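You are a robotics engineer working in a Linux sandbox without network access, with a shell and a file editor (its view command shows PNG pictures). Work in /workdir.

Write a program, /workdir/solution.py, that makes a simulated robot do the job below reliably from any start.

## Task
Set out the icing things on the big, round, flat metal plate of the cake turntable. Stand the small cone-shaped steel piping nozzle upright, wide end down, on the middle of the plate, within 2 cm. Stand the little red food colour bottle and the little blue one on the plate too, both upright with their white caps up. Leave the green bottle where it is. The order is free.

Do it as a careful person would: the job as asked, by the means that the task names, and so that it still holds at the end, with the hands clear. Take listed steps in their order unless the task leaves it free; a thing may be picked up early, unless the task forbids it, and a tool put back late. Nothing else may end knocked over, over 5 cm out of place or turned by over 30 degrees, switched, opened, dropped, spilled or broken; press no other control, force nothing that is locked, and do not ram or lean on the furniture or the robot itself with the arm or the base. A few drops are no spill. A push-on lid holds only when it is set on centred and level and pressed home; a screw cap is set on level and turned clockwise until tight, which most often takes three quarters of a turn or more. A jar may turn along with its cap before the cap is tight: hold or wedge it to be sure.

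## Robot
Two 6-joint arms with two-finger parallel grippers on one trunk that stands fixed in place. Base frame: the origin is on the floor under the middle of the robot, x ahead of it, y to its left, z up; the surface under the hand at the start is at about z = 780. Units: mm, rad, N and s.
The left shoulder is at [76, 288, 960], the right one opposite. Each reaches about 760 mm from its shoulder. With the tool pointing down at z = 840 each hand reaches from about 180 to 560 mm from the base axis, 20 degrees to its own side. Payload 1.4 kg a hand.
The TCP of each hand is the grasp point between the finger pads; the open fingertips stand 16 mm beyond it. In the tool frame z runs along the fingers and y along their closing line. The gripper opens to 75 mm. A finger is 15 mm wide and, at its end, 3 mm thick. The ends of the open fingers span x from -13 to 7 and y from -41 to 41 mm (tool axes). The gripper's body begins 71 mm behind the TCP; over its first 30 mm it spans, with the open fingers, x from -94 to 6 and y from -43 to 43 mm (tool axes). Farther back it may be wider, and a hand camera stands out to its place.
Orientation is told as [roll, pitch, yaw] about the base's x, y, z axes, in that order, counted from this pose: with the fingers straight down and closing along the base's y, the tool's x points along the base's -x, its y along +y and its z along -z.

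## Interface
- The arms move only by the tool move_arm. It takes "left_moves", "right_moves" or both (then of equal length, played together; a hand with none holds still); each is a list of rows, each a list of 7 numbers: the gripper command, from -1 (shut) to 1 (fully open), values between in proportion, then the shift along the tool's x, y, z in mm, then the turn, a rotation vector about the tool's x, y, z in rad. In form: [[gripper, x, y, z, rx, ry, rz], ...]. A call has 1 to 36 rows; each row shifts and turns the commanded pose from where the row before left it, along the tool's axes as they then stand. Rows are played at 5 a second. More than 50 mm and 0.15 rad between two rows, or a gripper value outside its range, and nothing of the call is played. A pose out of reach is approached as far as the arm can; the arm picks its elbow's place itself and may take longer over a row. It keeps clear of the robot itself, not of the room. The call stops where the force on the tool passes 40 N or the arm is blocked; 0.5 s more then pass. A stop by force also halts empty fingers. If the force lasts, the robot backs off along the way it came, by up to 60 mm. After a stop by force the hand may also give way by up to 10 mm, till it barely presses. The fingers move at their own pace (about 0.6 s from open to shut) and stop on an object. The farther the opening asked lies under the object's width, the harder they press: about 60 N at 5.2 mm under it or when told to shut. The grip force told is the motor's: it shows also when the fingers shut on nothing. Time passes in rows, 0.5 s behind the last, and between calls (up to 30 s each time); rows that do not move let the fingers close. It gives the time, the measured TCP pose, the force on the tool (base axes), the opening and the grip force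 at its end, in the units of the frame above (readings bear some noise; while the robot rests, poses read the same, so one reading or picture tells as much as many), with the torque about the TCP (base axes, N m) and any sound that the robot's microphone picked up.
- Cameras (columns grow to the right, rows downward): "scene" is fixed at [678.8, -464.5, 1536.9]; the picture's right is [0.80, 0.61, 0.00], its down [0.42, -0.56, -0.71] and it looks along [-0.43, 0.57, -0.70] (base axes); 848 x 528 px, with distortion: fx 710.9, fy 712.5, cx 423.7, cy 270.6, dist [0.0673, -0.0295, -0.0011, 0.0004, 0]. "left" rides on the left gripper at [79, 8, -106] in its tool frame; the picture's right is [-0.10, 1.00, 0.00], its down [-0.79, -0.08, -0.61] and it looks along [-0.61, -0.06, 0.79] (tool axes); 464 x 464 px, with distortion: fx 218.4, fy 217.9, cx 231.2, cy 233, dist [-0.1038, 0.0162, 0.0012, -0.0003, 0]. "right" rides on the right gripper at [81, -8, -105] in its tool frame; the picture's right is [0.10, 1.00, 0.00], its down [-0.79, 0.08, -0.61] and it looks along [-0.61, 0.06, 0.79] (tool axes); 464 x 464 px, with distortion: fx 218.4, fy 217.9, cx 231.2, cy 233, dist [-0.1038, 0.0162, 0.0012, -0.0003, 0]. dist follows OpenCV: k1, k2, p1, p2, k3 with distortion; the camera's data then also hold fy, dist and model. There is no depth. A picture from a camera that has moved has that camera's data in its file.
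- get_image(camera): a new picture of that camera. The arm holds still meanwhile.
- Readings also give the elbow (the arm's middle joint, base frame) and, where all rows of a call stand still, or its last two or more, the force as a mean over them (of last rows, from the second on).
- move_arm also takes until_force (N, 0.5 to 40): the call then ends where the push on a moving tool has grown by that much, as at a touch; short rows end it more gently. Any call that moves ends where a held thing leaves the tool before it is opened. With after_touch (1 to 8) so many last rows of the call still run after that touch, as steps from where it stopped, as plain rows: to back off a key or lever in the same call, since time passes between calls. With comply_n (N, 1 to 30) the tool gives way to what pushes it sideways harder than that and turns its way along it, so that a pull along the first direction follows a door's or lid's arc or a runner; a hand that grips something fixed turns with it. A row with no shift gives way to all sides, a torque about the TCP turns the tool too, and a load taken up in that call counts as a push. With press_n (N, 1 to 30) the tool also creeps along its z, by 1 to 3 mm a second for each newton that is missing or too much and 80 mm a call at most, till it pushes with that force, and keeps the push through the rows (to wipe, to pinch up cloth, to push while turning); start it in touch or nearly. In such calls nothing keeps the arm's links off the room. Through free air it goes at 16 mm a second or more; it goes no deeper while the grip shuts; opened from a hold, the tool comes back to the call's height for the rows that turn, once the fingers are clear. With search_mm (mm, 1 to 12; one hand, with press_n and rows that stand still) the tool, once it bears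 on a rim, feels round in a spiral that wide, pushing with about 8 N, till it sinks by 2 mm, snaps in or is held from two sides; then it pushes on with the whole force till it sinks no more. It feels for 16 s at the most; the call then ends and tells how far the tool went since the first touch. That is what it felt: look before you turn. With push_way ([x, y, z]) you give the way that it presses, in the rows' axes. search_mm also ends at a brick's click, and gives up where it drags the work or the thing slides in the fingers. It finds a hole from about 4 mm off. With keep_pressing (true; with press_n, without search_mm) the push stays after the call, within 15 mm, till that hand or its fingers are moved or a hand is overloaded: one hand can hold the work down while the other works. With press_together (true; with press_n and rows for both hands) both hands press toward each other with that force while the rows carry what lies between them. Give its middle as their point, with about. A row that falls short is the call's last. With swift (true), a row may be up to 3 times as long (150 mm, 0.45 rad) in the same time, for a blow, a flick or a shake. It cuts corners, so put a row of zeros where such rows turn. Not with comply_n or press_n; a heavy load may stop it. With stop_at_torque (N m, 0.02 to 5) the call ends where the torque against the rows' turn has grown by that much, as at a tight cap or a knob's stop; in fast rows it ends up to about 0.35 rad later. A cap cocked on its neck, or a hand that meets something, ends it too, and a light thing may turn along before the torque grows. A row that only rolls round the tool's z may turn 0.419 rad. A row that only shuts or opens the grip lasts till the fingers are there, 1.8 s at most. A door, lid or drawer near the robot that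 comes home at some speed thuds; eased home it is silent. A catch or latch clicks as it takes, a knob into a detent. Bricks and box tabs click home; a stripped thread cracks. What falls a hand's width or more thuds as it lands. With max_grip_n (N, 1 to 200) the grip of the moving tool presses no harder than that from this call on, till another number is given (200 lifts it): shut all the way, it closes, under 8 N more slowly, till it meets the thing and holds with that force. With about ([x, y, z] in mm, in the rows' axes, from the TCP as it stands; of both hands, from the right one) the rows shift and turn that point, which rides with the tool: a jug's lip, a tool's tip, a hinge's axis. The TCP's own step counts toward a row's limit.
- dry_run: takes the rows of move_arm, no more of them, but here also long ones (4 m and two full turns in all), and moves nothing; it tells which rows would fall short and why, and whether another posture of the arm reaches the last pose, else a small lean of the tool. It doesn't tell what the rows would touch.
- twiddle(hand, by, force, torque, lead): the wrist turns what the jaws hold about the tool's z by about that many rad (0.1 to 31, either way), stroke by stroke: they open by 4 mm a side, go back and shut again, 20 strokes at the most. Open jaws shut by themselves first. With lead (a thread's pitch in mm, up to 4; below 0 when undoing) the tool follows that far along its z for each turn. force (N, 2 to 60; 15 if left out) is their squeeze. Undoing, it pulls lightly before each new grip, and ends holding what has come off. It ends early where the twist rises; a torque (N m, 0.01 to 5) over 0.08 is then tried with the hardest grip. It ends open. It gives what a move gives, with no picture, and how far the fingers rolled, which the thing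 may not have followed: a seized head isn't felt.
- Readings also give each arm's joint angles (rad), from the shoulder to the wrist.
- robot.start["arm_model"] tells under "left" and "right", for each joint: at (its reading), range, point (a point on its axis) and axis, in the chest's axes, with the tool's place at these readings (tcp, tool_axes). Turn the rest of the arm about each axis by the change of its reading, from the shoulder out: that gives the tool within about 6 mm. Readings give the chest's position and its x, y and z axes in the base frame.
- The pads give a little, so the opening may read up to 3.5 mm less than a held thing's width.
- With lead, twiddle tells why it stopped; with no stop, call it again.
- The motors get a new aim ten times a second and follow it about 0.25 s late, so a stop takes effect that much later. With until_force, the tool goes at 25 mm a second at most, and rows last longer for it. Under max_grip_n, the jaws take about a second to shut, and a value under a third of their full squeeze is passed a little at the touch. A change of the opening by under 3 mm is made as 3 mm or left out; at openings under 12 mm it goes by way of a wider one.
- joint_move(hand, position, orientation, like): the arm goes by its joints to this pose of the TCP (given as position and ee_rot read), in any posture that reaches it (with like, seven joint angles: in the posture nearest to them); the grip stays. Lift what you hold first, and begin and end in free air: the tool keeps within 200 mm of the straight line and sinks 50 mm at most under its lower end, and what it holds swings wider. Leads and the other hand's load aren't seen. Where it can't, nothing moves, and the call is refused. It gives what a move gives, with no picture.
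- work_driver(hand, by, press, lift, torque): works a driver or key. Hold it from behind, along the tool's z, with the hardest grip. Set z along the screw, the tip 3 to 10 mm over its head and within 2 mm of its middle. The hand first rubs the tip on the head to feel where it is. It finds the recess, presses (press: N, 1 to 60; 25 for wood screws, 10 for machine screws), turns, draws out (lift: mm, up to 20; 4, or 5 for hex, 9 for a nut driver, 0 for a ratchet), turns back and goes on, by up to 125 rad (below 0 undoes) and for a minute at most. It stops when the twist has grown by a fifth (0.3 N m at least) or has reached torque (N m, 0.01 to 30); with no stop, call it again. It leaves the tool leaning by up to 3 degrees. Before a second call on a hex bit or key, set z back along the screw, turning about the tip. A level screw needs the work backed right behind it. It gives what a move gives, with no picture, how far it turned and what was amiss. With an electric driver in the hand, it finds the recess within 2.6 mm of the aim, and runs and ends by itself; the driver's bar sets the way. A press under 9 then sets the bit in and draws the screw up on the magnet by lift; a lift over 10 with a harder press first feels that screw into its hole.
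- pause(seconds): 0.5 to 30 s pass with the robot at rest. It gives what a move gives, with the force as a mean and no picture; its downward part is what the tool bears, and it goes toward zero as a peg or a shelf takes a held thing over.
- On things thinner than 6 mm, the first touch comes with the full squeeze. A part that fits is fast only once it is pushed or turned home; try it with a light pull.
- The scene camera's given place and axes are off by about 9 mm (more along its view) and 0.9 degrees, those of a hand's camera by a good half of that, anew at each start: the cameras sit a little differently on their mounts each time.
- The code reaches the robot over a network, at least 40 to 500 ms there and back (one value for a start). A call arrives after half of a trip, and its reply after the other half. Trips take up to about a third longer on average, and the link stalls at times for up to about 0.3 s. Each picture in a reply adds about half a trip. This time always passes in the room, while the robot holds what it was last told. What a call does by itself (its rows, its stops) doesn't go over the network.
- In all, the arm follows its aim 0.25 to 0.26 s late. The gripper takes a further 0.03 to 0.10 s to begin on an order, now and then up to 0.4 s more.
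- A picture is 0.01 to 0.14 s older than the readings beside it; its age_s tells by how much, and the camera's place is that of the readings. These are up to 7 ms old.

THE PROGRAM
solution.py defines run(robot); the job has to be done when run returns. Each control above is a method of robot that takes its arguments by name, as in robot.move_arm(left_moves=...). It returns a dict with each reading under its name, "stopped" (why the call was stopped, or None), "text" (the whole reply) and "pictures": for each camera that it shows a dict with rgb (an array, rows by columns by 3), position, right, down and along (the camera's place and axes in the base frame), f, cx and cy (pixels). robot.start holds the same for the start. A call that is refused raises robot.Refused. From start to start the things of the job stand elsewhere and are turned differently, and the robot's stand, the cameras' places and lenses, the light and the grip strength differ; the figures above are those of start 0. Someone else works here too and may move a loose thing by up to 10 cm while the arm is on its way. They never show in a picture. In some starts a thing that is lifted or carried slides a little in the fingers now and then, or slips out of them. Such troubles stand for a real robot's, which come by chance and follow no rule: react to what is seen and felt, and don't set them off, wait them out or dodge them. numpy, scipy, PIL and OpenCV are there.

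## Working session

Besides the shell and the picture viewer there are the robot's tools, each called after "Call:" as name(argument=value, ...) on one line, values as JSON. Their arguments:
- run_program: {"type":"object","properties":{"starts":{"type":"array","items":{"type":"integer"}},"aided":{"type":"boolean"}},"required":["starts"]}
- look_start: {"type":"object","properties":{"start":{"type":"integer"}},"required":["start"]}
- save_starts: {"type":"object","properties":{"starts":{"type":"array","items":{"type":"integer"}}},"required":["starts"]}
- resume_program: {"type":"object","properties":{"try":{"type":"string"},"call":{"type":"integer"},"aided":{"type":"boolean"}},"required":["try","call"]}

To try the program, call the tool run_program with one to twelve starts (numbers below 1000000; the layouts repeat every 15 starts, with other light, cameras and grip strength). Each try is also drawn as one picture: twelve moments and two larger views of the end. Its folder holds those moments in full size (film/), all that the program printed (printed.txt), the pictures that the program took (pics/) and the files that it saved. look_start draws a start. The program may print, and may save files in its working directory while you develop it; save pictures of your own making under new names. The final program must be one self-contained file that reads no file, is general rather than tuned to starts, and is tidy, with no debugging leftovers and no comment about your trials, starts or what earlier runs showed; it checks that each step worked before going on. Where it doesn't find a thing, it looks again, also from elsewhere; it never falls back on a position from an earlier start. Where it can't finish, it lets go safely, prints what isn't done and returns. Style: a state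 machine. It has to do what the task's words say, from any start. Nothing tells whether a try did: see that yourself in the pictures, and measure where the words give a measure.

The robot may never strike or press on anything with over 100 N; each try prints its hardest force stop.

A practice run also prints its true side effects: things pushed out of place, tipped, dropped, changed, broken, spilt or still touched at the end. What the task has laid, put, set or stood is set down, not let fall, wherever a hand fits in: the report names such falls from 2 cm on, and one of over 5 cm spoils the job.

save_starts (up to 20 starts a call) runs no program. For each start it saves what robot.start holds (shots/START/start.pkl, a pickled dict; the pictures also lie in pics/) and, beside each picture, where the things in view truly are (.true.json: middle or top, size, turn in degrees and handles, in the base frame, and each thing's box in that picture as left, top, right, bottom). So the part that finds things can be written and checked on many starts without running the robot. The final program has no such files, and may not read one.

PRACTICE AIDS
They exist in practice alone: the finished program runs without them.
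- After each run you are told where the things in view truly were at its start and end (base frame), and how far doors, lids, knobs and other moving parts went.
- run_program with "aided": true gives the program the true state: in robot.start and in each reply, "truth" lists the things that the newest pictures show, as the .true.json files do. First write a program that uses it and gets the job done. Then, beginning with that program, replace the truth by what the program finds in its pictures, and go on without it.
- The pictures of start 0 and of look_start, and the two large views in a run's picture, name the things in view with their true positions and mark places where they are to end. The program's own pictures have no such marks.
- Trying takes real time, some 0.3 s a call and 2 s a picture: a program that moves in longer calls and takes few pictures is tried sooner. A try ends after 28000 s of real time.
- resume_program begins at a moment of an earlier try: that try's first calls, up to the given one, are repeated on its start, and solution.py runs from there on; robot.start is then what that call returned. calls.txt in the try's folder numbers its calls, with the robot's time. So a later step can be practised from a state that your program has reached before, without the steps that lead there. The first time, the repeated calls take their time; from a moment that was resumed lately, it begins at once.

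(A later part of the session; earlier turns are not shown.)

```bash
cd /workdir; cat src/p4.py
```

```text
# ---------------------------------------------------------------- moving

GRIP_FORCE, PULL_FORCE = 20, 7


def lag_range(hand, q):
    """The least and the most by which friction holds each joint back behind its aim."""
    reach = length((tool_pose(hand, q).p - arm_base(hand))[:2])
    least = np.array([4, 0.026 * reach, 8, 7, 6, 6]) * 1e-3
    return least, 2.5 * least


class Blocked(Exception):
    """An arm didn't get where it was sent."""


class Arms:
    """Moves the arms to true poses, making up for the joints' errors and their lag."""

    def __init__(self, robot, world):
        self.robot, self.world, self.reading = robot, world, robot.start
        self.aims = {hand: read_joints(robot.start, hand) for hand in SIDES}
        self.openings = dict.fromkeys(SIDES, FULL_GAP)
        self.last_moved = "left"

    def joints(self, hand):
        return self.world.joints(hand, self.reading)

    def tool(self, hand):
        return tool_pose(hand, self.joints(hand))

    def gap(self, hand):
        return self.reading[hand + "_finger_gap"]

    def look(self, camera):
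        """Take a picture, and tell which things it showed."""
        picture = self.robot.get_image(camera=camera)["pictures"][camera]
        return self.world.update(View(camera, picture, self.reading))

    def _play(self, hand, aims, **options):
        """Aim the arm at these joint angles, one a row. Tells why it stopped, if it did."""
        fingers = 2 * self.openings[hand] / FULL_GAP - 1
        for first in range(0, len(aims), 36):
            part = aims[first:first + 36]
            poses = [tool_pose(hand, q) for q in [self.aims[hand], *part]]
            rows = [[fingers, *map(float, (b.p - a.p) @ a.R), *map(float, a.turn_to(b))]
                    for a, b in zip(poses, poses[1:])]
            self.reading = self.robot.move_arm(**{hand + "_moves": rows}, **options)
            self.last_moved = hand
            stopped = self.reading["stopped"] or next(
                (key for key in self.reading if "out of reach" in key), None)
            if stopped:
                self.aims[hand] = read_joints(self.reading, hand)
                return stopped
            self.aims[hand] = part[-1]
        return None

    def _run(self, hand, path):
        """Run through true joint angles, each aimed as far ahead as friction holds it back."""
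        aims, last = [self.aims[hand]], read_joints(self.reading, hand)
        lead = aims[0] - last
        for q in path - self.world.joint_errors(hand):
            way = np.sign(q - last) * (np.abs(q - last) > 0.002)
            lead = np.where(way, way * np.clip(way * lead, *lag_range(hand, q)), lead)
            last = np.where(way, q, last)
            aims += between(hand, aims[-1], q + lead, 45, 0.14)
        return self._play(hand, aims[1:])

    def set_fingers(self, hand, opening, force=GRIP_FORCE):
        self.openings[hand] = opening
        self._play(hand, [self.aims[hand]] * 2, max_grip_n=force)

    def relax(self, hand):
        """Aim the arm at where it is, so that it presses on nothing."""
        self._play(hand, between(hand, self.aims[hand], read_joints(self.reading, hand), 45, 0.14))

    def follow(self, hand, vias):
        """Go through these joint angles, in free air."""
        path = [self.joints(hand)]
        for q in vias:
            path += between(hand, path[-1], q, 30, 0.11)
        stopped = self._run(hand, np.array(path))
        if stopped or length(self.tool(hand).p - tool_pose(hand, path[-1]).p) > 25:
            raise Blocked(stopped or "the arm fell short")
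        # Rows are relative, so the aim is only reckoned; it can't be far from a free arm.
        q = read_joints(self.reading, hand)
        _, most = lag_range(hand, q)
        self.aims[hand] = np.clip(self.aims[hand], q - 1.2 * most, q + 1.2 * most)

    def slide(self, hand, pose, step=8):
        """Go straight to a pose. Tells why the arm stopped, if it did."""
        path = [joint_angles(hand, p) for p in self.tool(hand).steps_to(pose, step, 0.06)]
        if any(q is None for q in path):
            raise Blocked("out of reach")
        return self._run(hand, np.array(path))

    def miss(self, hand, pose):
        """How far the tool is from a pose; height counts half."""
        tool = self.tool(hand)
        return max(length((tool.p - pose.p) * (1, 1, 0.5)), 50 * length(tool.turn_to(pose)))

    def settle(self, hand, pose, tolerance):
        """Go straight to a pose, and correct until the tool is there."""
        for _ in range(6):
            if self.miss(hand, pose) < tolerance:
                return
            stopped = self.slide(hand, pose)
            if stopped:
                raise Blocked(stopped)
        if self.miss(hand, pose) > tolerance + 5:
            raise Blocked("the arm fell short")

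    def touch_down(self, hand, pose):
        """Sink to a pose at which the tool is due to touch, and on till it sinks no more."""
        for depth in (2, 5, 5, 5):
            before = self.tool(hand).p[2]
            stopped = self.slide(hand, pose.shifted(-depth * UP), step=3)
            after = self.tool(hand).p[2]
            if stopped or after < pose.p[2] - 3 or (depth > 2 and after > before - 1):
                break
        self.relax(hand)


# ---------------------------------------------------------------- the job

MOST_STEPS = 250
MOST_MOVES = 20
MOST_SETBACKS = 8       # within one move
MOST_SEARCHES = 14      # looks in a row for things that aren't found


class State(Enum):
    SURVEY = auto()     # look until it is known where the things are
    CHOOSE = auto()     # pick the next thing, and plan its move
    APPROACH = auto()   # bring the hand over it
    DESCEND = auto()    # bring the open hand before it
    ALIGN = auto()      # get it between the fingers, by sight
    GRASP = auto()
    CARRY = auto()
    SET_DOWN = auto()
    RELEASE = auto()
    PULL = auto()       # draw a lying thing to where it can be stood up
    CHECK = auto()      # look over the finished work
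    RECOVER = auto()    # after a slip, a miss or a stop
    LET_GO = auto()     # lay down what can't be brought to any place
    FINISH = auto()
    DONE = auto()


class Task:
    """Each state is a method of the same name that returns the next state."""

    def __init__(self, robot):
        self.robot, self.world = robot, World(robot.start)
        self.arms, self.planner = Arms(robot, self.world), Planner(self.world)
        self.wanted = [self.world.nozzle, self.world.red, self.world.blue]
        self.thing = self.grip = self.way = None    # the move in hand; way is a Place or a Pull
        self.felt_gap = 0
        self.moves = self.setbacks = 0
        self.viewpoints = []                        # tool poses looked from since the last move
        self.checked = False

    def run(self):
        for camera in ("scene", *SIDES):
            self.world.update(View(camera, self.robot.start["pictures"][camera], self.robot.start))
        state, steps = State.SURVEY, 0
        while state is not State.DONE:
            steps += 1
            if steps > MOST_STEPS or self.setbacks > MOST_SETBACKS:
                state = State.LET_GO if self.holder() else State.FINISH
            try:
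                state = getattr(self, state.name.lower())()
            except (Blocked, self.robot.Refused) as trouble:
                print(f"{state.name}: {trouble}")
                state = State.RECOVER

    # ---- helpers

    def in_place(self, thing):
        if thing.posture != "standing" or thing.floor != PLATE_Z or thing.dropped:
            return False
        off_centre = length(self.world.pose_of(thing).p - self.world.plate)
        return off_centre < 12 if thing is self.world.nozzle else 35 < off_centre < 80

    def holder(self):
        """The hand that is thought to hold the thing, if any."""
        return self.thing and self.thing.hand

    def load(self, hand):
        return self.world.balls_of(self.thing) if hand == self.holder() else None

    def still_held(self):
        """Feel whether the thing is there, and whether it has slid."""
        gap = self.arms.gap(self.grip.hand)
        if gap < 4:
            return False
        if gap < self.felt_gap - 1.5:
            print(f"the {self.thing.name} has slid in the fingers")
            self.world.feel(self.thing, gap)
            self.felt_gap = gap
        return True

    def taking_pose(self):
        return self.planner.taking_pose(self.thing, self.grip)

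    def before_thing(self):
        return joint_angles(self.grip.hand, self.taking_pose().backed_off(STAND_OFF))

    def setting_pose(self):
        return self.planner.setting_pose(self.way, self.world.pose_of(self.thing))

    def route(self, hand, goal):
        gap = max(self.arms.gap(hand), self.arms.openings[hand])
        room = Room(self.world, hand)
        route = goal is not None and room.route(self.arms.joints(hand), goal, gap, self.load(hand))
        if not route:
            raise Blocked("no clear way")
        return route

    def travel(self, hand, goal):
        across, down = self.route(hand, goal)
        self.arms.follow(hand, across + down)

    def park(self, hand):
        if length(self.arms.joints(hand) - parked(hand)) > 0.2:
            self.travel(hand, parked(hand))

    def inspect(self, target, thing):
        """Look at a point from a new place near by, and tell which things showed."""
        def dislike(option):
            cost, hand, q = option
            pose = tool_pose(hand, q)
            return (cost + 1.5 * (hand != self.arms.last_moved)
                    + 5 * sum(pose.distance(earlier) < 60 for earlier in self.viewpoints))

        for _, hand, q in sorted(self.planner.viewpoints(target, thing), key=dislike)[:6]:
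            self.park(OTHER_HAND[hand])
            if Room(self.world, hand).route(self.arms.joints(hand), q, FULL_GAP):
                self.viewpoints.append(tool_pose(hand, q))
                self.travel(hand, q)
                return self.arms.look(hand)
        self.viewpoints.append(Pose(target))
        return self.arms.look("scene")

    def peek(self, hand):
        """Look at the thing; where the plate hides it, move out to look round the rim.
        Tells whether the hand has moved for that."""
        if self.thing in self.arms.look(hand) or not self.thing.sightings:
            return False
        room, out = Room(self.world, hand), self.world.middle_of(self.thing) - self.world.plate
        for distance in (100, 70, 40):
            q = room.moved(self.arms.joints(hand), distance * heading(azimuth(out)))
            if q is not None and room.route(self.arms.joints(hand), q, self.arms.gap(hand)):
                self.travel(hand, q)
                self.arms.look(hand)
                return True
        return False

    def watch(self, hand):
        """Look again until the thing is seen to stay where it is, and start afresh."""
        for _ in range(4):
            if self.thing not in self.arms.look(hand) or self.thing.sightings > 1:
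                break
        return State.SURVEY

    def plan_holds(self, planned, limit):
        """Whether the thing is still about where it was, with room for the hand."""
        if not self.thing.sightings or planned.distance(self.taking_pose()) > limit:
            return False
        room = Room(self.world, self.grip.hand)
        return room.cost(self.taking_pose(), self.grip.opening, least=0) < math.inf

    def withdraw(self, hand):
        """Open the fingers and draw them back the way they came in."""
        self.arms.set_fingers(hand, self.grip.opening)
        self.arms.settle(hand, self.arms.tool(hand).backed_off(STAND_OFF), 4)

    # ---- states

    def survey(self):
        world = self.world
        if not world.plate_known:
            for hand in SIDES:
                self.park(hand)
            for camera in ("scene", *SIDES):
                self.arms.look(camera)
            return State.SURVEY if world.plate_known else State.FINISH
        doubtful = [thing for thing in self.wanted if thing.sightings < 2]
        if not doubtful or len(self.viewpoints) >= MOST_SEARCHES:
            return State.CHOOSE
        thing = max(doubtful, key=lambda thing: thing.posture is not None)
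        if thing.posture:
            sightings = thing.sightings
            if thing not in self.inspect(world.middle_of(thing), thing):
                thing.sightings = sightings
                world.doubt(thing)
        else:
            thing.may_lie |= len(self.viewpoints) > MOST_SEARCHES / 2
            self.inspect(world.likeliest_spot(thing), thing)
        return State.SURVEY

    def choose(self):
        self.planner.note_table()
        todo = [thing for thing in self.wanted if thing.sightings and not self.in_place(thing)]
        for thing, grip, way in self.plans(todo if self.moves < MOST_MOVES else []):
            if grip:
                self.thing, self.grip, self.way = thing, grip, way
                self.moves, self.setbacks, self.checked = self.moves + 1, 0, False
                return State.APPROACH
        return State.FINISH if self.checked else State.CHECK

    def plans(self, things):
        """Moves straight to a goal come first, then those to a stopover, then pulls."""
        for thing in things:
            yield thing, *self.planner.best_move(thing, self.planner.goals(thing))[1:]
        for thing in things:
            yield thing, *self.planner.best_move(thing, self.planner.stopovers(thing))[1:]
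        for thing in things:
            if thing.posture == "lying":
                yield thing, *self.planner.best_pull(thing)

    def approach(self):
        hand, planned = self.grip.hand, self.taking_pose()
        self.park(OTHER_HAND[hand])
        across, _ = self.route(hand, self.before_thing())
        self.arms.follow(hand, across)
        self.viewpoints = []
        self.peek(hand)
        return State.DESCEND if self.plan_holds(planned, 15) else self.watch(hand)

    def descend(self):
        hand, planned = self.grip.hand, self.taking_pose()
        self.arms.openings[hand] = self.grip.opening
        self.travel(hand, self.before_thing())
        self.arms.settle(hand, planned.backed_off(STAND_OFF), 3)
        moved_out = self.peek(hand)
        if not self.plan_holds(planned, 10):
            return self.watch(hand)
        if moved_out:
            self.travel(hand, self.before_thing())
        return State.ALIGN

    def align(self):
        hand, lying = self.grip.hand, self.thing.posture == "lying"
        hover = 6 * lying * UP      # fingertips that rub on the plate would turn it
        self.arms.settle(hand, self.taking_pose().shifted(hover).backed_off(20), 3)
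        self.thing.may_lie = True
        for _ in range(4):
            planned = self.taking_pose()
            self.arms.settle(hand, planned.shifted(hover), 1.8)
            self.arms.relax(hand)
            self.arms.look(hand)
            if not self.plan_holds(planned, 10):
                if planned.distance(self.taking_pose()) < 10:
                    self.world.shunned.append(planned)
                self.arms.settle(hand, planned.backed_off(STAND_OFF), 4)
                return self.watch(hand)
            if self.arms.miss(hand, self.taking_pose().shifted(hover)) < 3:
                break
        if lying:
            self.arms.touch_down(hand, self.taking_pose().shifted(-OVER_FLOOR * UP))
        return State.PULL if isinstance(self.way, Pull) else State.GRASP

    def grasp(self):
        hand, thing = self.grip.hand, self.thing
        force = thing.shape.lying_force if thing.posture == "lying" else GRIP_FORCE
        self.arms.set_fingers(hand, 0, force)
        if not 0.5 * self.grip.width < self.arms.gap(hand) < thing.shape.width_at(0) + 5:
            raise Blocked(f"missed the {thing.name}")
        self.felt_gap = max(self.arms.gap(hand), self.grip.width - 2)
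        lift = self.planner.first_lift(thing)
        self.world.hold(thing, hand, self.arms.tool(hand))
        self.arms.settle(hand, self.arms.tool(hand).shifted(lift * UP), min(3, lift / 3))
        return State.CARRY if self.still_held() else State.RECOVER

    def carry(self):
        hand, over = self.grip.hand, self.setting_pose().shifted(OVER_PLACE * UP)
        across, down = self.route(hand, joint_angles(hand, over))
        self.arms.follow(hand, across + down[:-2])
        if not self.still_held():
            return State.RECOVER
        self.arms.settle(hand, self.setting_pose().shifted(OVER_PLACE * UP), 4)
        return State.SET_DOWN if self.still_held() else State.RECOVER

    def set_down(self):
        hand = self.grip.hand
        self.arms.look(hand)
        if Room(self.world, hand).cost(self.setting_pose(), self.grip.opening, least=0) == math.inf:
            raise Blocked(f"no room to stand the {self.thing.name} as it sits in the fingers")
        self.arms.settle(hand, self.setting_pose().shifted(10 * UP), 3)
        if not self.still_held():
            return State.RECOVER
        self.arms.touch_down(hand, self.setting_pose())
        return State.RELEASE if self.still_held() else State.RECOVER

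    def release(self):
        hand, thing = self.grip.hand, self.thing
        pose = self.arms.tool(hand) @ self.world.pose_of(thing)
        self.world.put(thing, pose, PLATE_Z + self.way.offset[2])
        self.withdraw(hand)
        self.arms.look(hand)
        return State.SURVEY

    def pull(self):
        hand, thing, middle = self.grip.hand, self.thing, self.world.middle_of(self.thing)
        poses = self.way.poses(self.taking_pose().shifted(OVER_FLOOR * UP), middle)
        path = [joint_angles(hand, pose) for pose in poses]
        if any(q is None for q in path):
            raise Blocked("out of reach")
        self.world.lose(thing, middle + self.way.shift / 2)
        self.arms.set_fingers(hand, 0, PULL_FORCE)
        self.arms.follow(hand, path)
        self.arms.touch_down(hand, poses[-1].shifted(-2 * OVER_FLOOR * UP))
        self.withdraw(hand)
        return self.watch(hand)

    def check(self):
        """Have each thing seen once more, with the hand well away from it."""
        for thing in self.wanted:
            thing.sightings = min(thing.sightings, 1)
        self.checked, self.viewpoints = True, []
        self.inspect(self.world.plate + 20 * UP, self.world.nozzle)
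        return State.SURVEY

    def recover(self):
        hand, thing = self.arms.last_moved, self.thing
        self.setbacks += 1
        if self.holder() and self.still_held():
            self.world.shunned += [self.arms.tool(hand), self.setting_pose()]
            grip = replace(self.grip, held=self.world.pose_of(thing))
            for offsets in (self.planner.goals(thing), self.planner.stopovers(thing)):
                _, place = self.planner.best_place(thing, grip, offsets)
                if place and self.setbacks < 4:
                    self.way = place
                    return State.CARRY
            return State.LET_GO
        if self.holder():
            print(f"the {thing.name} has slipped out of the fingers")
            thing.dropped = True
            self.world.lose(thing, self.arms.tool(hand).p)
            self.arms.set_fingers(hand, self.grip.opening)
        else:
            self.world.shunned.append(self.arms.tool(hand))
            if self.grip and hand == self.grip.hand:
                self.give_way(hand)
        self.arms.look(hand)
        self.arms.look("scene")
        return State.SURVEY

    def give_way(self, hand):
        """Shun the grip that failed, draw the hand back, and take nothing for granted."""
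        if self.thing.posture:
            self.world.shunned.append(self.taking_pose())
            self.thing.sightings, self.thing.may_lie = 0, True
        if self.setbacks < 3:
            self.withdraw(hand)

    def let_go(self):
        hand, thing = self.grip.hand, self.thing
        room, q = Room(self.world, hand), self.arms.joints(hand)
        while (lower := room.moved(q, -3 * UP)) is not None:
            if room.arm_clearances(lower, self.felt_gap, self.load(hand)).min() < -2:
                break
            q = lower
        with suppress(Blocked, self.robot.Refused):
            self.arms.follow(hand, [q])
        thing.dropped = True
        self.world.lose(thing, self.arms.tool(hand).p)
        self.withdraw(hand)
        return State.SURVEY

    def finish(self):
        for hand in SIDES:
            with suppress(Blocked, self.robot.Refused):
                self.park(hand)
        for thing in self.wanted:
            if not self.in_place(thing):
                print(f"not done: the {thing.name} hasn't been stood in its place")
        return State.DONE


def run(robot):
    Task(robot).run()
```

```bash
cd /workdir; cat src/devlog.py; cat lg.sh; cat over.py; cat smoke.py
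```

```text
# ======== DEV WRAPPER (not part of the final program)
_run = run
def run(robot):
    import pickle, time, traceback
    np.set_printoptions(suppress=True, linewidth=200, precision=1)
    START = robot.start
    if globals().get('RESUME'):
        START = dict(robot.pause(seconds=0.5)); START['pictures'] = {c: robot.get_image(camera=c)['pictures'][c] for c in ('scene', 'left', 'right')}
    LOG = [('start', None, START)]
    RT = {}
    F = open('dev.txt', 'w')
    import builtins
    def say(*a): F.write(' '.join(map(str, a)) + '\n'); F.flush()
    def _print(*a): say('  PRINT', *a); builtins.print(*a)
    globals()['print'] = _print
    def tz(r):
        th = t.thing
        if not th or th.posture != 'held': return ''
        T = [x for x in r.get('truth') or [] if x['name'] == ('piping nozzle' if not th.colour else 'food colour bottle')]
        if not T: return ''
        b = min(T, key=lambda x: length(np.array(r[th.hand + '_position']) - x['centre']))
        return f"T{np.array(b['centre'])} {b.get('tilt')}"
    class R:
        Refused = robot.Refused; start = START
        def __getattr__(self, n):
            def call(**k):
                t1 = time.time(); r = getattr(robot, n)(**k); RT[n + k.get('camera', '')] = RT.get(n + k.get('camera', ''), 0) + time.time() - t1; LOG.append((n, k, r)); i = len(LOG) - 1
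                if n == 'move_arm':
                    h = 'left' if 'left_moves' in k else 'right'; rows = k[h + '_moves']
                    say(f"  #{i} t{r['clock']:.0f} {h[0]} rows{len(rows)} g{rows[0][0]:.2f} {({a: b for a, b in k.items() if 'moves' not in a}) or ''} pos{np.array(r[h+'_position'])} F{np.array(r[h+'_force'])} gap{r[h+'_finger_gap']} gf{r[h+'_gripper_force']}", ('STOP ' + str(r['stopped'])) if r['stopped'] else '', [b for a, b in r.items() if 'out of reach' in a] or '', [str(a) + str(b) for a, b in r.items() if 'sound' in a or 'hear' in a] or '', tz(r))
                return r
            return call
    t = Task(R()); w = t.world
    if globals().get('RESUME'):
        for th in t.wanted: th.may_lie = True
        for h in SIDES:
            if START[h + '_finger_gap'] < 70: t.arms.set_fingers(h, 75)
        LOG[1:] = []
    def truth_of(th):
        T = LOG[-1][2].get('truth') or []
        T = [x for x in T if x['name'] == ('piping nozzle' if not th.colour else 'food colour bottle')]
        if not T or not th.posture: return ''
        P = w.pose_of(th)
        if th.posture == 'held': P = t.arms.tool(th.hand) @ P
        c = P(th.shape.height / 2 * UP); b = min(T, key=lambda x: length(c - x['centre']))
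        return f" err{c - b['centre']} tilt{b.get('tilt')}" if length(c - b['centre']) < 60 else ' err?'
    up = w.update; acc = w._accept; sc = []
    def accept(fit): sc.append(round(float(fit.score), 2)); acc(fit)
    w._accept = accept
    def update(view):
        sc.clear(); t0 = time.time(); seen = up(view)
        T = [x for x in (LOG[-1][2].get('truth') or []) if x['name'] == 'cake turntable plate']
        say(f"  #{len(LOG)-1} LOOK {view.name} {time.time()-t0:.1f}s {sc} plate{w.plate[:2]}" + (f" err{w.plate[:2]-T[0]['centre'][:2]}" if T else ''), *[f"| {th.name[:3]}{'+' if th in seen else '-'}{th.sightings} {th.posture and th.posture[:2]} " + (f"{w.x[th.slot]*(1,1,57.3)}" if th.posture else '') + (truth_of(th) if th in seen else '') for th in w.things if th in seen or not th.posture or th is t.thing])
        LOG.append(('world', (w.x.copy(), w.P.copy(), [(th.posture, th.floor, th.hand, th.sightings) for th in w.things], {h: a.copy() for h, a in t.arms.aims.items()}), None)); WS.append((len(LOG) - 2, LOG.pop()))
        return seen
    WS = []
    w.update = update
    play = t.arms._play; AIMS = []
    def _play(hand, aims, **o):
        a0 = t.arms.aims[hand].copy(); q0 = read_joints(t.arms.reading, hand); s = play(hand, aims, **o)
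        AIMS.append((len(LOG) - 1, hand, a0, q0, np.array(aims), read_joints(t.arms.reading, hand), s)); return s
    t.arms._play = _play
    run_ = t.arms._run
    def _run_(hand, path, **o):
        s = run_(hand, path, **o); say(f"       miss {t.arms.tool(hand).p - tool_pose(hand, path[-1]).p} lag {np.round((t.arms.aims[hand]-read_joints(t.arms.reading, hand))*1000)}"); return s
    t.arms._run = _run_
    seq = []; NOTES = []
    if globals().get('DROPS'):
        rng = np.random.default_rng(int(abs(robot.start['pictures']['scene']['position'][0]) * 100) + DROPS); done = set(); follow = t.arms.follow
        def _follow(hand, vias):
            th = t.thing
            if seq[-1] == 'car' and th not in done and len(vias) > 6:
                done.add(th)
                if rng.random() < DROP_SHARE[th.name[0]]:
                    k = int(rng.integers(3, len(vias))); follow(hand, vias[:k]); gap = t.arms.gap(hand)
                    t.arms.openings[hand] = gap + 9; t.arms._run(hand, np.array([t.arms.joints(hand), vias[k]])); t.arms.set_fingers(hand, 0)
                    NOTES.append('DEVDROP ' + th.name[:3]); say('  DEV DROP'); return
            follow(hand, vias)
        t.arms.follow = _follow
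    for s in State:
        n = s.name.lower()
        if hasattr(t, n):
            def f(fn=getattr(t, n), n=n):
                say(n.upper(), t.thing.name if t.thing else ''); seq.append(n[:3]); r = fn()
                if n == 'choose' and r is State.APPROACH:
                    g = t.grip; R_ = g.held.R; P_ = t.taking_pose()
                    say(f"  plan {t.thing.name} {t.thing.posture} {g.hand} h{g.held.inverse()(PAD)[2]:.0f} op{g.opening} pitch {math.atan2(-P_.R[2,0],-P_.R[2,2]):.2f} spin {np.degrees(g.spin):.0f} -> {t.way}")
                    if t.moves and (t.thing.posture == 'lying' or not any(length(getattr(t.way, 'offset', 0) - o) < 1 for o in t.planner.goals(t.thing))): NOTES.append(t.thing.name[:3] + (' pull' if isinstance(t.way, Pull) else ' ' + t.thing.posture))
                return r
            setattr(t, n, f)
    t0 = time.time()
    try: t.run()
    except Exception: say(traceback.format_exc()); builtins.print(traceback.format_exc()[-300:])
    builtins.print('states', len(seq), 'pics', len(WS), 'real', round(time.time() - t0), NOTES)
    pickle.dump(dict(log=LOG, worlds=WS, aims=AIMS), open('log.pkl', 'wb'))
#!/bin/bash
# lg.sh RUN from to : condensed log between call numbers
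python3 - "$@" <<'P'
import sys,re
run=sys.argv[1]; lo=int(sys.argv[2]) if len(sys.argv)>2 else 0; hi=int(sys.argv[3]) if len(sys.argv)>3 else 9999; mode=sys.argv[4] if len(sys.argv)>4 else ''
n=0; cur=''
for l in open(f'runs/{run}/dev.txt'):
    l=l.rstrip(); m=re.match(r'\s+#(\d+)',l)
    if m: n=int(m.group(1))
    if not lo<=n<=hi or (l.strip().startswith('miss') and 'm' not in mode): continue
    if l.startswith('  plan'): cur=l.split()[1][:3]
    if l.startswith(('SURVEY','CHOOSE','APPROACH','DESCEND')): continue
    if 's' in mode and m and not re.search(r'STOP|reach|heard|max_grip',l): continue
    if 'LOOK' in l:
        parts=l.split('|'); l=re.sub(r'\d\.\ds |plate\[[^]]*\]','',parts[0])+'|'.join(p for p in parts[1:] if p.strip().startswith(cur) or 'a' in mode)
    l=re.sub(r'np.float64|array|\{.max_grip_n.: \d+\}|offset=|shift=',"",l); l=re.sub(r'(\d\.\d\d)\d+',r'\1',l); l=re.sub(r' +',' ',l)
    if not m and not l.startswith(' '): l=l.split()[0]
    print((f'[{n}]' if 's' in mode and not m else '')+l[:190],end='\n' if m or len(l)>12 else ' ')
P
import sys,pickle,cv2
from prog import *
def load(run):
    D=pickle.load(open(f'runs/{run}/log.pkl','rb')); return D
def views(D):
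    L=D['log']; out=[]; k=0
    for i,(tag,ws,_) in D['worlds']:
        if i==0: name=('scene','left','right')[k]; k+=1; pic=L[0][2]['pictures'][name]; r=L[0][2]
        else:
            name=L[i][1]['camera']; pic=L[i][2]['pictures'][name]
            r=[l[2] for l in L[:i] if l[0]!='get_image' and 'left_position' in l[2]][-1]
        out.append((i,name,pic,r,ws,L[i][2].get('truth')))
    return out
def world_at(D,ws):
    w=World(D['log'][0][2]); w.x,w.P=ws[0].copy(),ws[1].copy(); w.plate_known=True
    for th,s in zip(w.things,ws[2]): th.posture,th.floor,th.hand,th.sightings=s
    return w
def draw(w,v,pic,scale,crop=None,gamma=.75):
    im=np.uint8(255*(np.asarray(pic['rgb'])[...,::-1]/255.)**gamma); x0,y0,x1,y1=crop or (0,0,*v.size)
    im=cv2.resize(im[y0:y1,x0:x1],None,fx=scale,fy=scale,interpolation=cv2.INTER_CUBIC)
    w._mask_arms(v)
    for it in [TURNTABLE]+([FINGERS] if v.hand else [])+[t for t in w.things if t.posture and (t.posture!='held' or t.hand==v.hand)]:
        for u in w._outline(v,it,w.x).pixels:
            cv2.circle(im,tuple(int(a) for a in np.round((u-[x0,y0]+.5)*scale-.5)),1,(0,255,0) if it is not FINGERS else (255,255,0),-1)
    return im[::-1,::-1].copy() if v.hand else im
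if __name__=='__main__':
    D=load(sys.argv[1]); want=[int(a) for a in sys.argv[2].split(',')]; scale=float(sys.argv[3]); cols=int(sys.argv[4]); crop=tuple(map(int,sys.argv[5].split(','))) if len(sys.argv)>5 else None
    ims=[]
    for i,name,pic,r,ws,_ in views(D):
        if i in want:
            im=draw(world_at(D,ws),View(name,pic,r),pic,scale,crop); cv2.putText(im,f'#{i}',(3,14),0,.5,(0,0,255),1); ims.append(im)
    h=max(i.shape[0] for i in ims);w=max(i.shape[1] for i in ims); S=np.zeros(((len(ims)+cols-1)//cols*h,cols*w,3),np.uint8)
    for k,i in enumerate(ims): S[k//cols*h:k//cols*h+i.shape[0],k%cols*w:k%cols*w+i.shape[1]]=i
    cv2.imwrite('v/o.png',S)
import pickle,sys,os,time
src=open('solution.py').read(); G={'__name__':'sol'}; exec(compile(src,'solution.py','exec'),G)
import numpy as np
from scipy.spatial.transform import Rotation
st=pickle.load(open(f'shots/{sys.argv[1]}/start.pkl','rb'))
class Fake:
    class Refused(Exception): pass
    start=st
    def __init__(s): s.r={k:v for k,v in st.items() if k!='pictures'}; s.r['stopped']=None; s.n=0
    def get_image(s,camera): return dict(s.r,pictures={camera:st['pictures'][camera]})
    def move_arm(s,left_moves=None,right_moves=None,**k):
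        s.n+=1
        h='left' if left_moves else 'right'; rows=left_moves or right_moves; r=dict(s.r)
        P=G['tool_pose'](h,G['read_joints'](r,h))
        for g,x,y,z,a,b,c in rows:
            assert np.linalg.norm([x,y,z])<50 and np.linalg.norm([a,b,c])<.15,(x,y,z,a,b,c)
            P=P@G['Pose']((x,y,z),Rotation.from_rotvec([a,b,c]).as_matrix())
        q=G['joint_angles'](h,P)
        if q is not None: r[h+'_joint angles']=list(np.insert(q,2,0)); r[h+'_position']=list(P.p)
        r[h+'_finger_gap']=max(16,(g+1)*37.5); s.r=r; return r
os.chdir('/tmp'); G['run'](Fake())
```

```bash
cd /workdir; ./lg.sh 019_start51 0 32; echo ------; ./lg.sh 019_start39 0 34
```

```text
 #0 LOOK scene [0.82, 0.58, 0.63] err[ 2.2 -0.6] red-0 None | blu+1 st [659.6 79.6 0. ] err[ 3.6 -0.4 0. ] tilt0 | gre+1 st [664.1 -91.6 0. ] err[ 4.1 -1.6 0. ] tilt0 | pip-0 None
 #0 LOOK left [0.97, 0.9, 0.67, 0.77] err[-1.6 -3.4] red+1 st [359.8 37.8 0. ] err[-5.2 -1.2 0. ] tilt0 | pip+1 st [354.6 221.4 0. ] err[1.6 0.4 0.2] tilt0
 #0 LOOK right [0.95, 0.85] err[-1.2 -2.6] blu+2 st [656.2 78. 0. ] err[ 0.2 -2. 0. ] tilt0
 #1 t5 r rows11 g1.00 pos[ 276.2 -403.8 1004.6] F[ 3. -0.6 2. ] gap75.0 gf0.0
 #2 t7 l rows7 g1.00 pos[332.5 225.6 901.7] F[ 3.1 -1. 1.3] gap75.0 gf0.0
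 #3 LOOK left [0.97, 0.93, 0.84, 0.71] err[-2.4 -1.3] red+2 st [359.3 39.5 0. ] err[-5.7 0.5 0. ] tilt0 | pip+2 st [351.8 222.9 0. ] err[-1.2 1.9 0.2] tilt0
 plan piping nozzle standing left h16 op50 pitch -0.50 spin 114 -> Place(([0., 0., 0.]), yaw=(1.46))
 #4 t17 l rows29 g1.00 pos[335.7 245.5 945. ] F[3.5 1.1 1. ] gap75.0 gf0.1
 #5 LOOK left [0.93, 0.86, 0.62, 0.59] err[-3.6 1.3] pip+3 st [349.1 222.6 0. ] err[-3.9 1.6 0.2] tilt0
 #6 t20 l rows8 g0.33 pos[342.8 243.5 849.3] F[-1.1 1.6 -1.2] gap50.0 gf0.1
 #7 LOOK left [0.97] err[-4. 1.8] pip-0 st [348.4 222.6 0. ]
 #8 LOOK left [0.96] err[-4.1 1.9] pip-0 None
 #9 t30 l rows35 g0.33 pos[341. 233.2 944.7] F[-4. 1.4 -1.1] gap50.0 gf0.1
 #10 LOOK left [0.89, 0.79, 0.66] err[-4.9 2.3] pip+1 st [346.7 223. 0. ] err[-6.3 2. 0.2] tilt0
 #11 t33 l rows8 g0.33 pos[292.4 294.2 930.4] F[2.1 0.6 2.4] gap50.0 gf0.0
 #12 LOOK left [0.85, 0.8] err[-4.9 2.2] pip+2 st [346.9 223. 0. ] err[-6.1 2. 0.2] tilt0
 plan piping nozzle standing left h16 op50 pitch -0.50 spin 114 -> Place(([0., 0., 0.]), yaw=(1.46))
 #13 t44 l rows35 g0.33 pos[333.2 245.7 913. ] F[ 0.4 -1.5 1.2] gap50.0 gf0.1
 #14 LOOK left [0.9] err[-5.2 2.4] pip-0 st [346.6 222.9 0. ]
 #15 LOOK left [0.9] err[-5.3 2.5] pip-0 None
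 #16 t52 l rows29 g0.33 pos[341. 234.1 945.2] F[-4.5 1.2 -2.3] gap50.0 gf0.0
 #17 LOOK left [0.88, 0.78, 0.68] err[-5.9 2.7] pip+1 st [345.8 222.8 0. ] err[-7.2 1.8 0.2] tilt0
 #18 t56 l rows8 g0.33 pos[291.9 294. 931.6] F[ 3.3 -2.1 0.8] gap50.0 gf0.0
 #19 LOOK left [0.83, 0.77] err[-5.9 2.7] pip+2 st [345.9 222.7 0. ] err[-7.1 1.7 0.2] tilt0
 plan piping nozzle standing left h16 op50 pitch -0.50 spin 114 -> Place(([0., 0., 0.]), yaw=(1.46))
 #20 t66 l rows35 g0.33 pos[334.2 246.8 914.1] F[ 0.3 -0.6 1.9] gap50.0 gf0.1
 #21 LOOK left [0.9, 0.4] err[-6.1 2.7] pip+3 st [345.7 223. 0. ] err[-7.3 2. 0.2] tilt0
 #22 t69 l rows7 g0.33 pos[341.1 241.7 847.9] F[2.7 1.2 0.6] gap50.0 gf0.2
 #23 LOOK left [0.95] err[-6.2 2.8] pip-0 st [345.6 222.9 0. ]
 #24 LOOK left [0.96] err[-6.2 2.8] pip-0 None
 #25 t79 l rows35 g0.33 pos[341.2 231.6 944.6] F[-2.8 0.5 -1.1] gap50.0 gf0.0
 #26 LOOK left [0.87, 0.78, 0.65] err[-6.6 2.9] pip+1 st [345.2 223. 0. ] err[-7.8 2. 0.2] tilt0
 #27 t82 l rows8 g0.33 pos[292.8 292.2 933.7] F[ 2.4 -0.2 1.2] gap50.0 gf0.0
 #28 LOOK left [0.84, 0.79] err[-6.7 2.6] pip+2 st [345.4 223.3 0. ] err[-7.6 2.3 0.2] tilt0
 plan piping nozzle standing left h16 op50 pitch -0.50 spin 114 -> Place(([0., 0., 0.]), yaw=(1.46))
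 #29 t93 l rows35 g0.33 pos[335.6 247.5 914.3] F[-2.5 -2.8 0.5] gap50.0 gf0.0
 #30 LOOK left [0.91, 0.45] err[-6.8 2.7] pip+3 st [345.2 223.4 0. ] err[-7.8 2.4 0.2] tilt0
 #31 t96 l rows7 g0.33 pos[342.5 242.6 847.1] F[0.4 1.7 3.6] gap50.0 gf0.1
 #32 LOOK left [0.96] err[-6.9 2.8] pip-0 st [345.1 223.3 0. ]
------
 #0 LOOK scene [0.9, 0.78, 0.87, 0.79, 0.73] err[-8.4 14.2] red+1 st [343.4 -92.3 0. ] err[-13.6 16.7 0. ] tilt0 | blu+1 st [441. -31.3 0. ] err[-12. 14.7 0. ] tilt0 | gre+1 st [656.8 -79.6 
 #0 LOOK left [0.96, 0.96, 0.65, 0.68, 0.79] err[-5.1 11.4] red+2 st [348.2 -96.3 0. ] err[-8.8 12.7 0. ] tilt0 | blu+2 st [445.5 -34.4 0. ] err[-7.5 11.6 0. ] tilt0 | pip+2 st [361.8 232.8 
 #0 LOOK right [0.97, 0.83, 0.87] err[-3. 10.9] red+3 st [353.3 -98.7 0. ] err[-3.7 10.3 0. ] tilt0 | blu+3 st [449.9 -35.5 0. ] err[-3.1 10.5 0. ] tilt0
 plan piping nozzle standing left h16 op50 pitch -0.60 spin 114 -> Place(([0., 0., 0.]), yaw=(4.18))
 #1 t7 r rows11 g1.00 pos[ 280.8 -407.1 1011.3] F[ 0.4 1.9 -0.8] gap75.0 gf0.1
 #2 t13 l rows25 g1.00 pos[348.8 260.8 905.7] F[2.5 1.2 0.3] gap75.0 gf0.0
 #3 LOOK left [0.91, 0.84, 0.59] err[-0.2 8.9] pip+3 st [366.2 229.1 0. ] err[-0.8 10.1 0.2] tilt0
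 #4 t16 l rows7 g0.33 pos[357.8 249. 837.3] F[ 1.1 2.1 -1.4] gap50.0 gf0.1
 #5 LOOK left [0.94] err[-0.3 8.7] pip-0 st [366. 228.7 0. ]
 #6 LOOK left [0.94] err[-0.4 8.6] pip-0 None
 #7 t25 l rows34 g0.33 pos[347.8 230. 940.6] F[-6.2 1. -3.1] gap50.0 gf0.0
 #8 LOOK left [0.78, 0.79, 0.68, 0.55] err[-0.2 7.9] pip+1 st [404.5 271.1 0. ] err[-1.5 8.1 0.2] tilt0
 #9 t28 l rows6 g0.33 pos[391.7 281.6 898.4] F[ 0.8 -0.5 -0.4] gap50.0 gf0.1
 #10 LOOK left [0.87, 0.83, 0.52] err[-0.2 7.8] pip+2 st [404.6 271. 0. ] err[-1.4 8. 0.2] tilt0
 plan piping nozzle standing left h16 op50 pitch -0.50 spin 108 -> Place(([0., 0., 0.]), yaw=(4.18))
 #11 t38 l rows32 g0.33 pos[400.9 285.6 943.8] F[ 1. 0.4 -0.6] gap50.0 gf0.0
 #12 LOOK left [0.95, 0.47] err[-0.5 7.8] pip+3 st [404.4 271.2 0. ] err[-1.6 8.2 0.2] tilt0
 #13 t41 l rows8 g0.33 pos[401.7 289.1 838.8] F[-0.8 -0.1 1.2] gap50.0 gf0.1
 #14 LOOK left [0.92] err[-0.3 7.7] pip-0 st [404.5 271.1 0. ]
 #15 LOOK left [0.93] err[-0.4 7.7] pip-0 None
 #16 t50 l rows33 g0.33 pos[378.1 263.1 942.6] F[ 3.6 -0.4 -0.2] gap50.0 gf0.0
 #17 LOOK left [0.77, 0.79, 0.56] err[-0.5 7.6] pip+1 st [404.5 270.9 0. ] err[-1.5 7.9 0.2] tilt0
 #18 t53 l rows7 g0.33 pos[309.1 261.5 931.7] F[ 3.8 -0.1 1.7] gap50.0 gf0.1
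 #19 LOOK left [0.85, 0.6, 0.44, 0.6] err[0.3 7. ] pip+2 st [405.2 269.9 0. ] err[-0.8 6.9 0.2] tilt0
 plan piping nozzle standing left h16 op50 pitch -0.50 spin 108 -> Place(([0., 0., 0.]), yaw=(4.18))
 #20 t62 l rows25 g0.33 pos[402.3 285.9 912.3] F[-4.9 -3.4 -0.9] gap50.0 gf0.0
 #21 LOOK left [0.92] err[0.3 6.8] pip-0 st [405.1 269.5 0. ]
 #22 LOOK left [0.92] err[0.2 6.8] pip-0 None
 #23 t69 l rows23 g0.33 pos[341.8 240.2 939.4] F[ 2.4 -0.5 -2. ] gap50.0 gf0.1
 #24 LOOK left [0.81, 0.58, 0.83, 0.51] err[0.3 6.8] pip+1 st [404.8 269.2 0. ] err[-1.2 6.2 0.2] tilt0
 #25 t73 l rows11 g0.33 pos[392.1 282.7 898.8] F[ 0. -0.7 0. ] gap50.0 gf0.1
 #26 LOOK left [0.91, 0.8, 0.49] err[0.2 6.7] pip+2 st [404.8 269.6 0. ] err[-1.2 6.6 0.2] tilt0
 plan piping nozzle standing left h16 op50 pitch -0.50 spin 108 -> Place(([0., 0., 0.]), yaw=(4.18))
 #27 t83 l rows32 g0.33 pos[401.1 285.6 944.1] F[5.4 0.8 0.3] gap50.0 gf0.0
 #28 LOOK left [0.95, 0.53] err[0.1 6.8] pip+3 st [404.8 269.8 0. ] err[-1.2 6.8 0.2] tilt0
 #29 t86 l rows8 g0.33 pos[399.2 289.8 837.9] F[-0.8 -0.6 2.3] gap50.0 gf0.1
 #30 LOOK left [0.94] err[0.1 6.8] pip-0 st [404.8 269.8 0. ]
 #31 LOOK left [0.92] err[0.2 6.7] pip-0 None
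 #32 t95 l rows34 g0.33 pos[376.9 263.5 939.9] F[-2.3 0.1 -1.6] gap50.0 gf0.1
 #33 LOOK left [0.81, 0.81, 0.51] err[-0. 6.7] pip+1 st [404.5 270.7 0. ] err[-1.5 7.7 0.2] tilt0
 #34 t98 l rows7 g0.33 pos[308.8 261.7 930.3] F[3.9 0.3 1.7] gap50.0 gf0.0
```

```bash
cd /workdir; python3 over.py 019_start51 5,7,14,21 2 2 100,100,364,364; cp v/o.png v/o1.png; python3 over.py 019_start39 3,5,14,21 2 2 100,100,364,364; cp v/o.png v/o2.png
```

```text
(no output)
```

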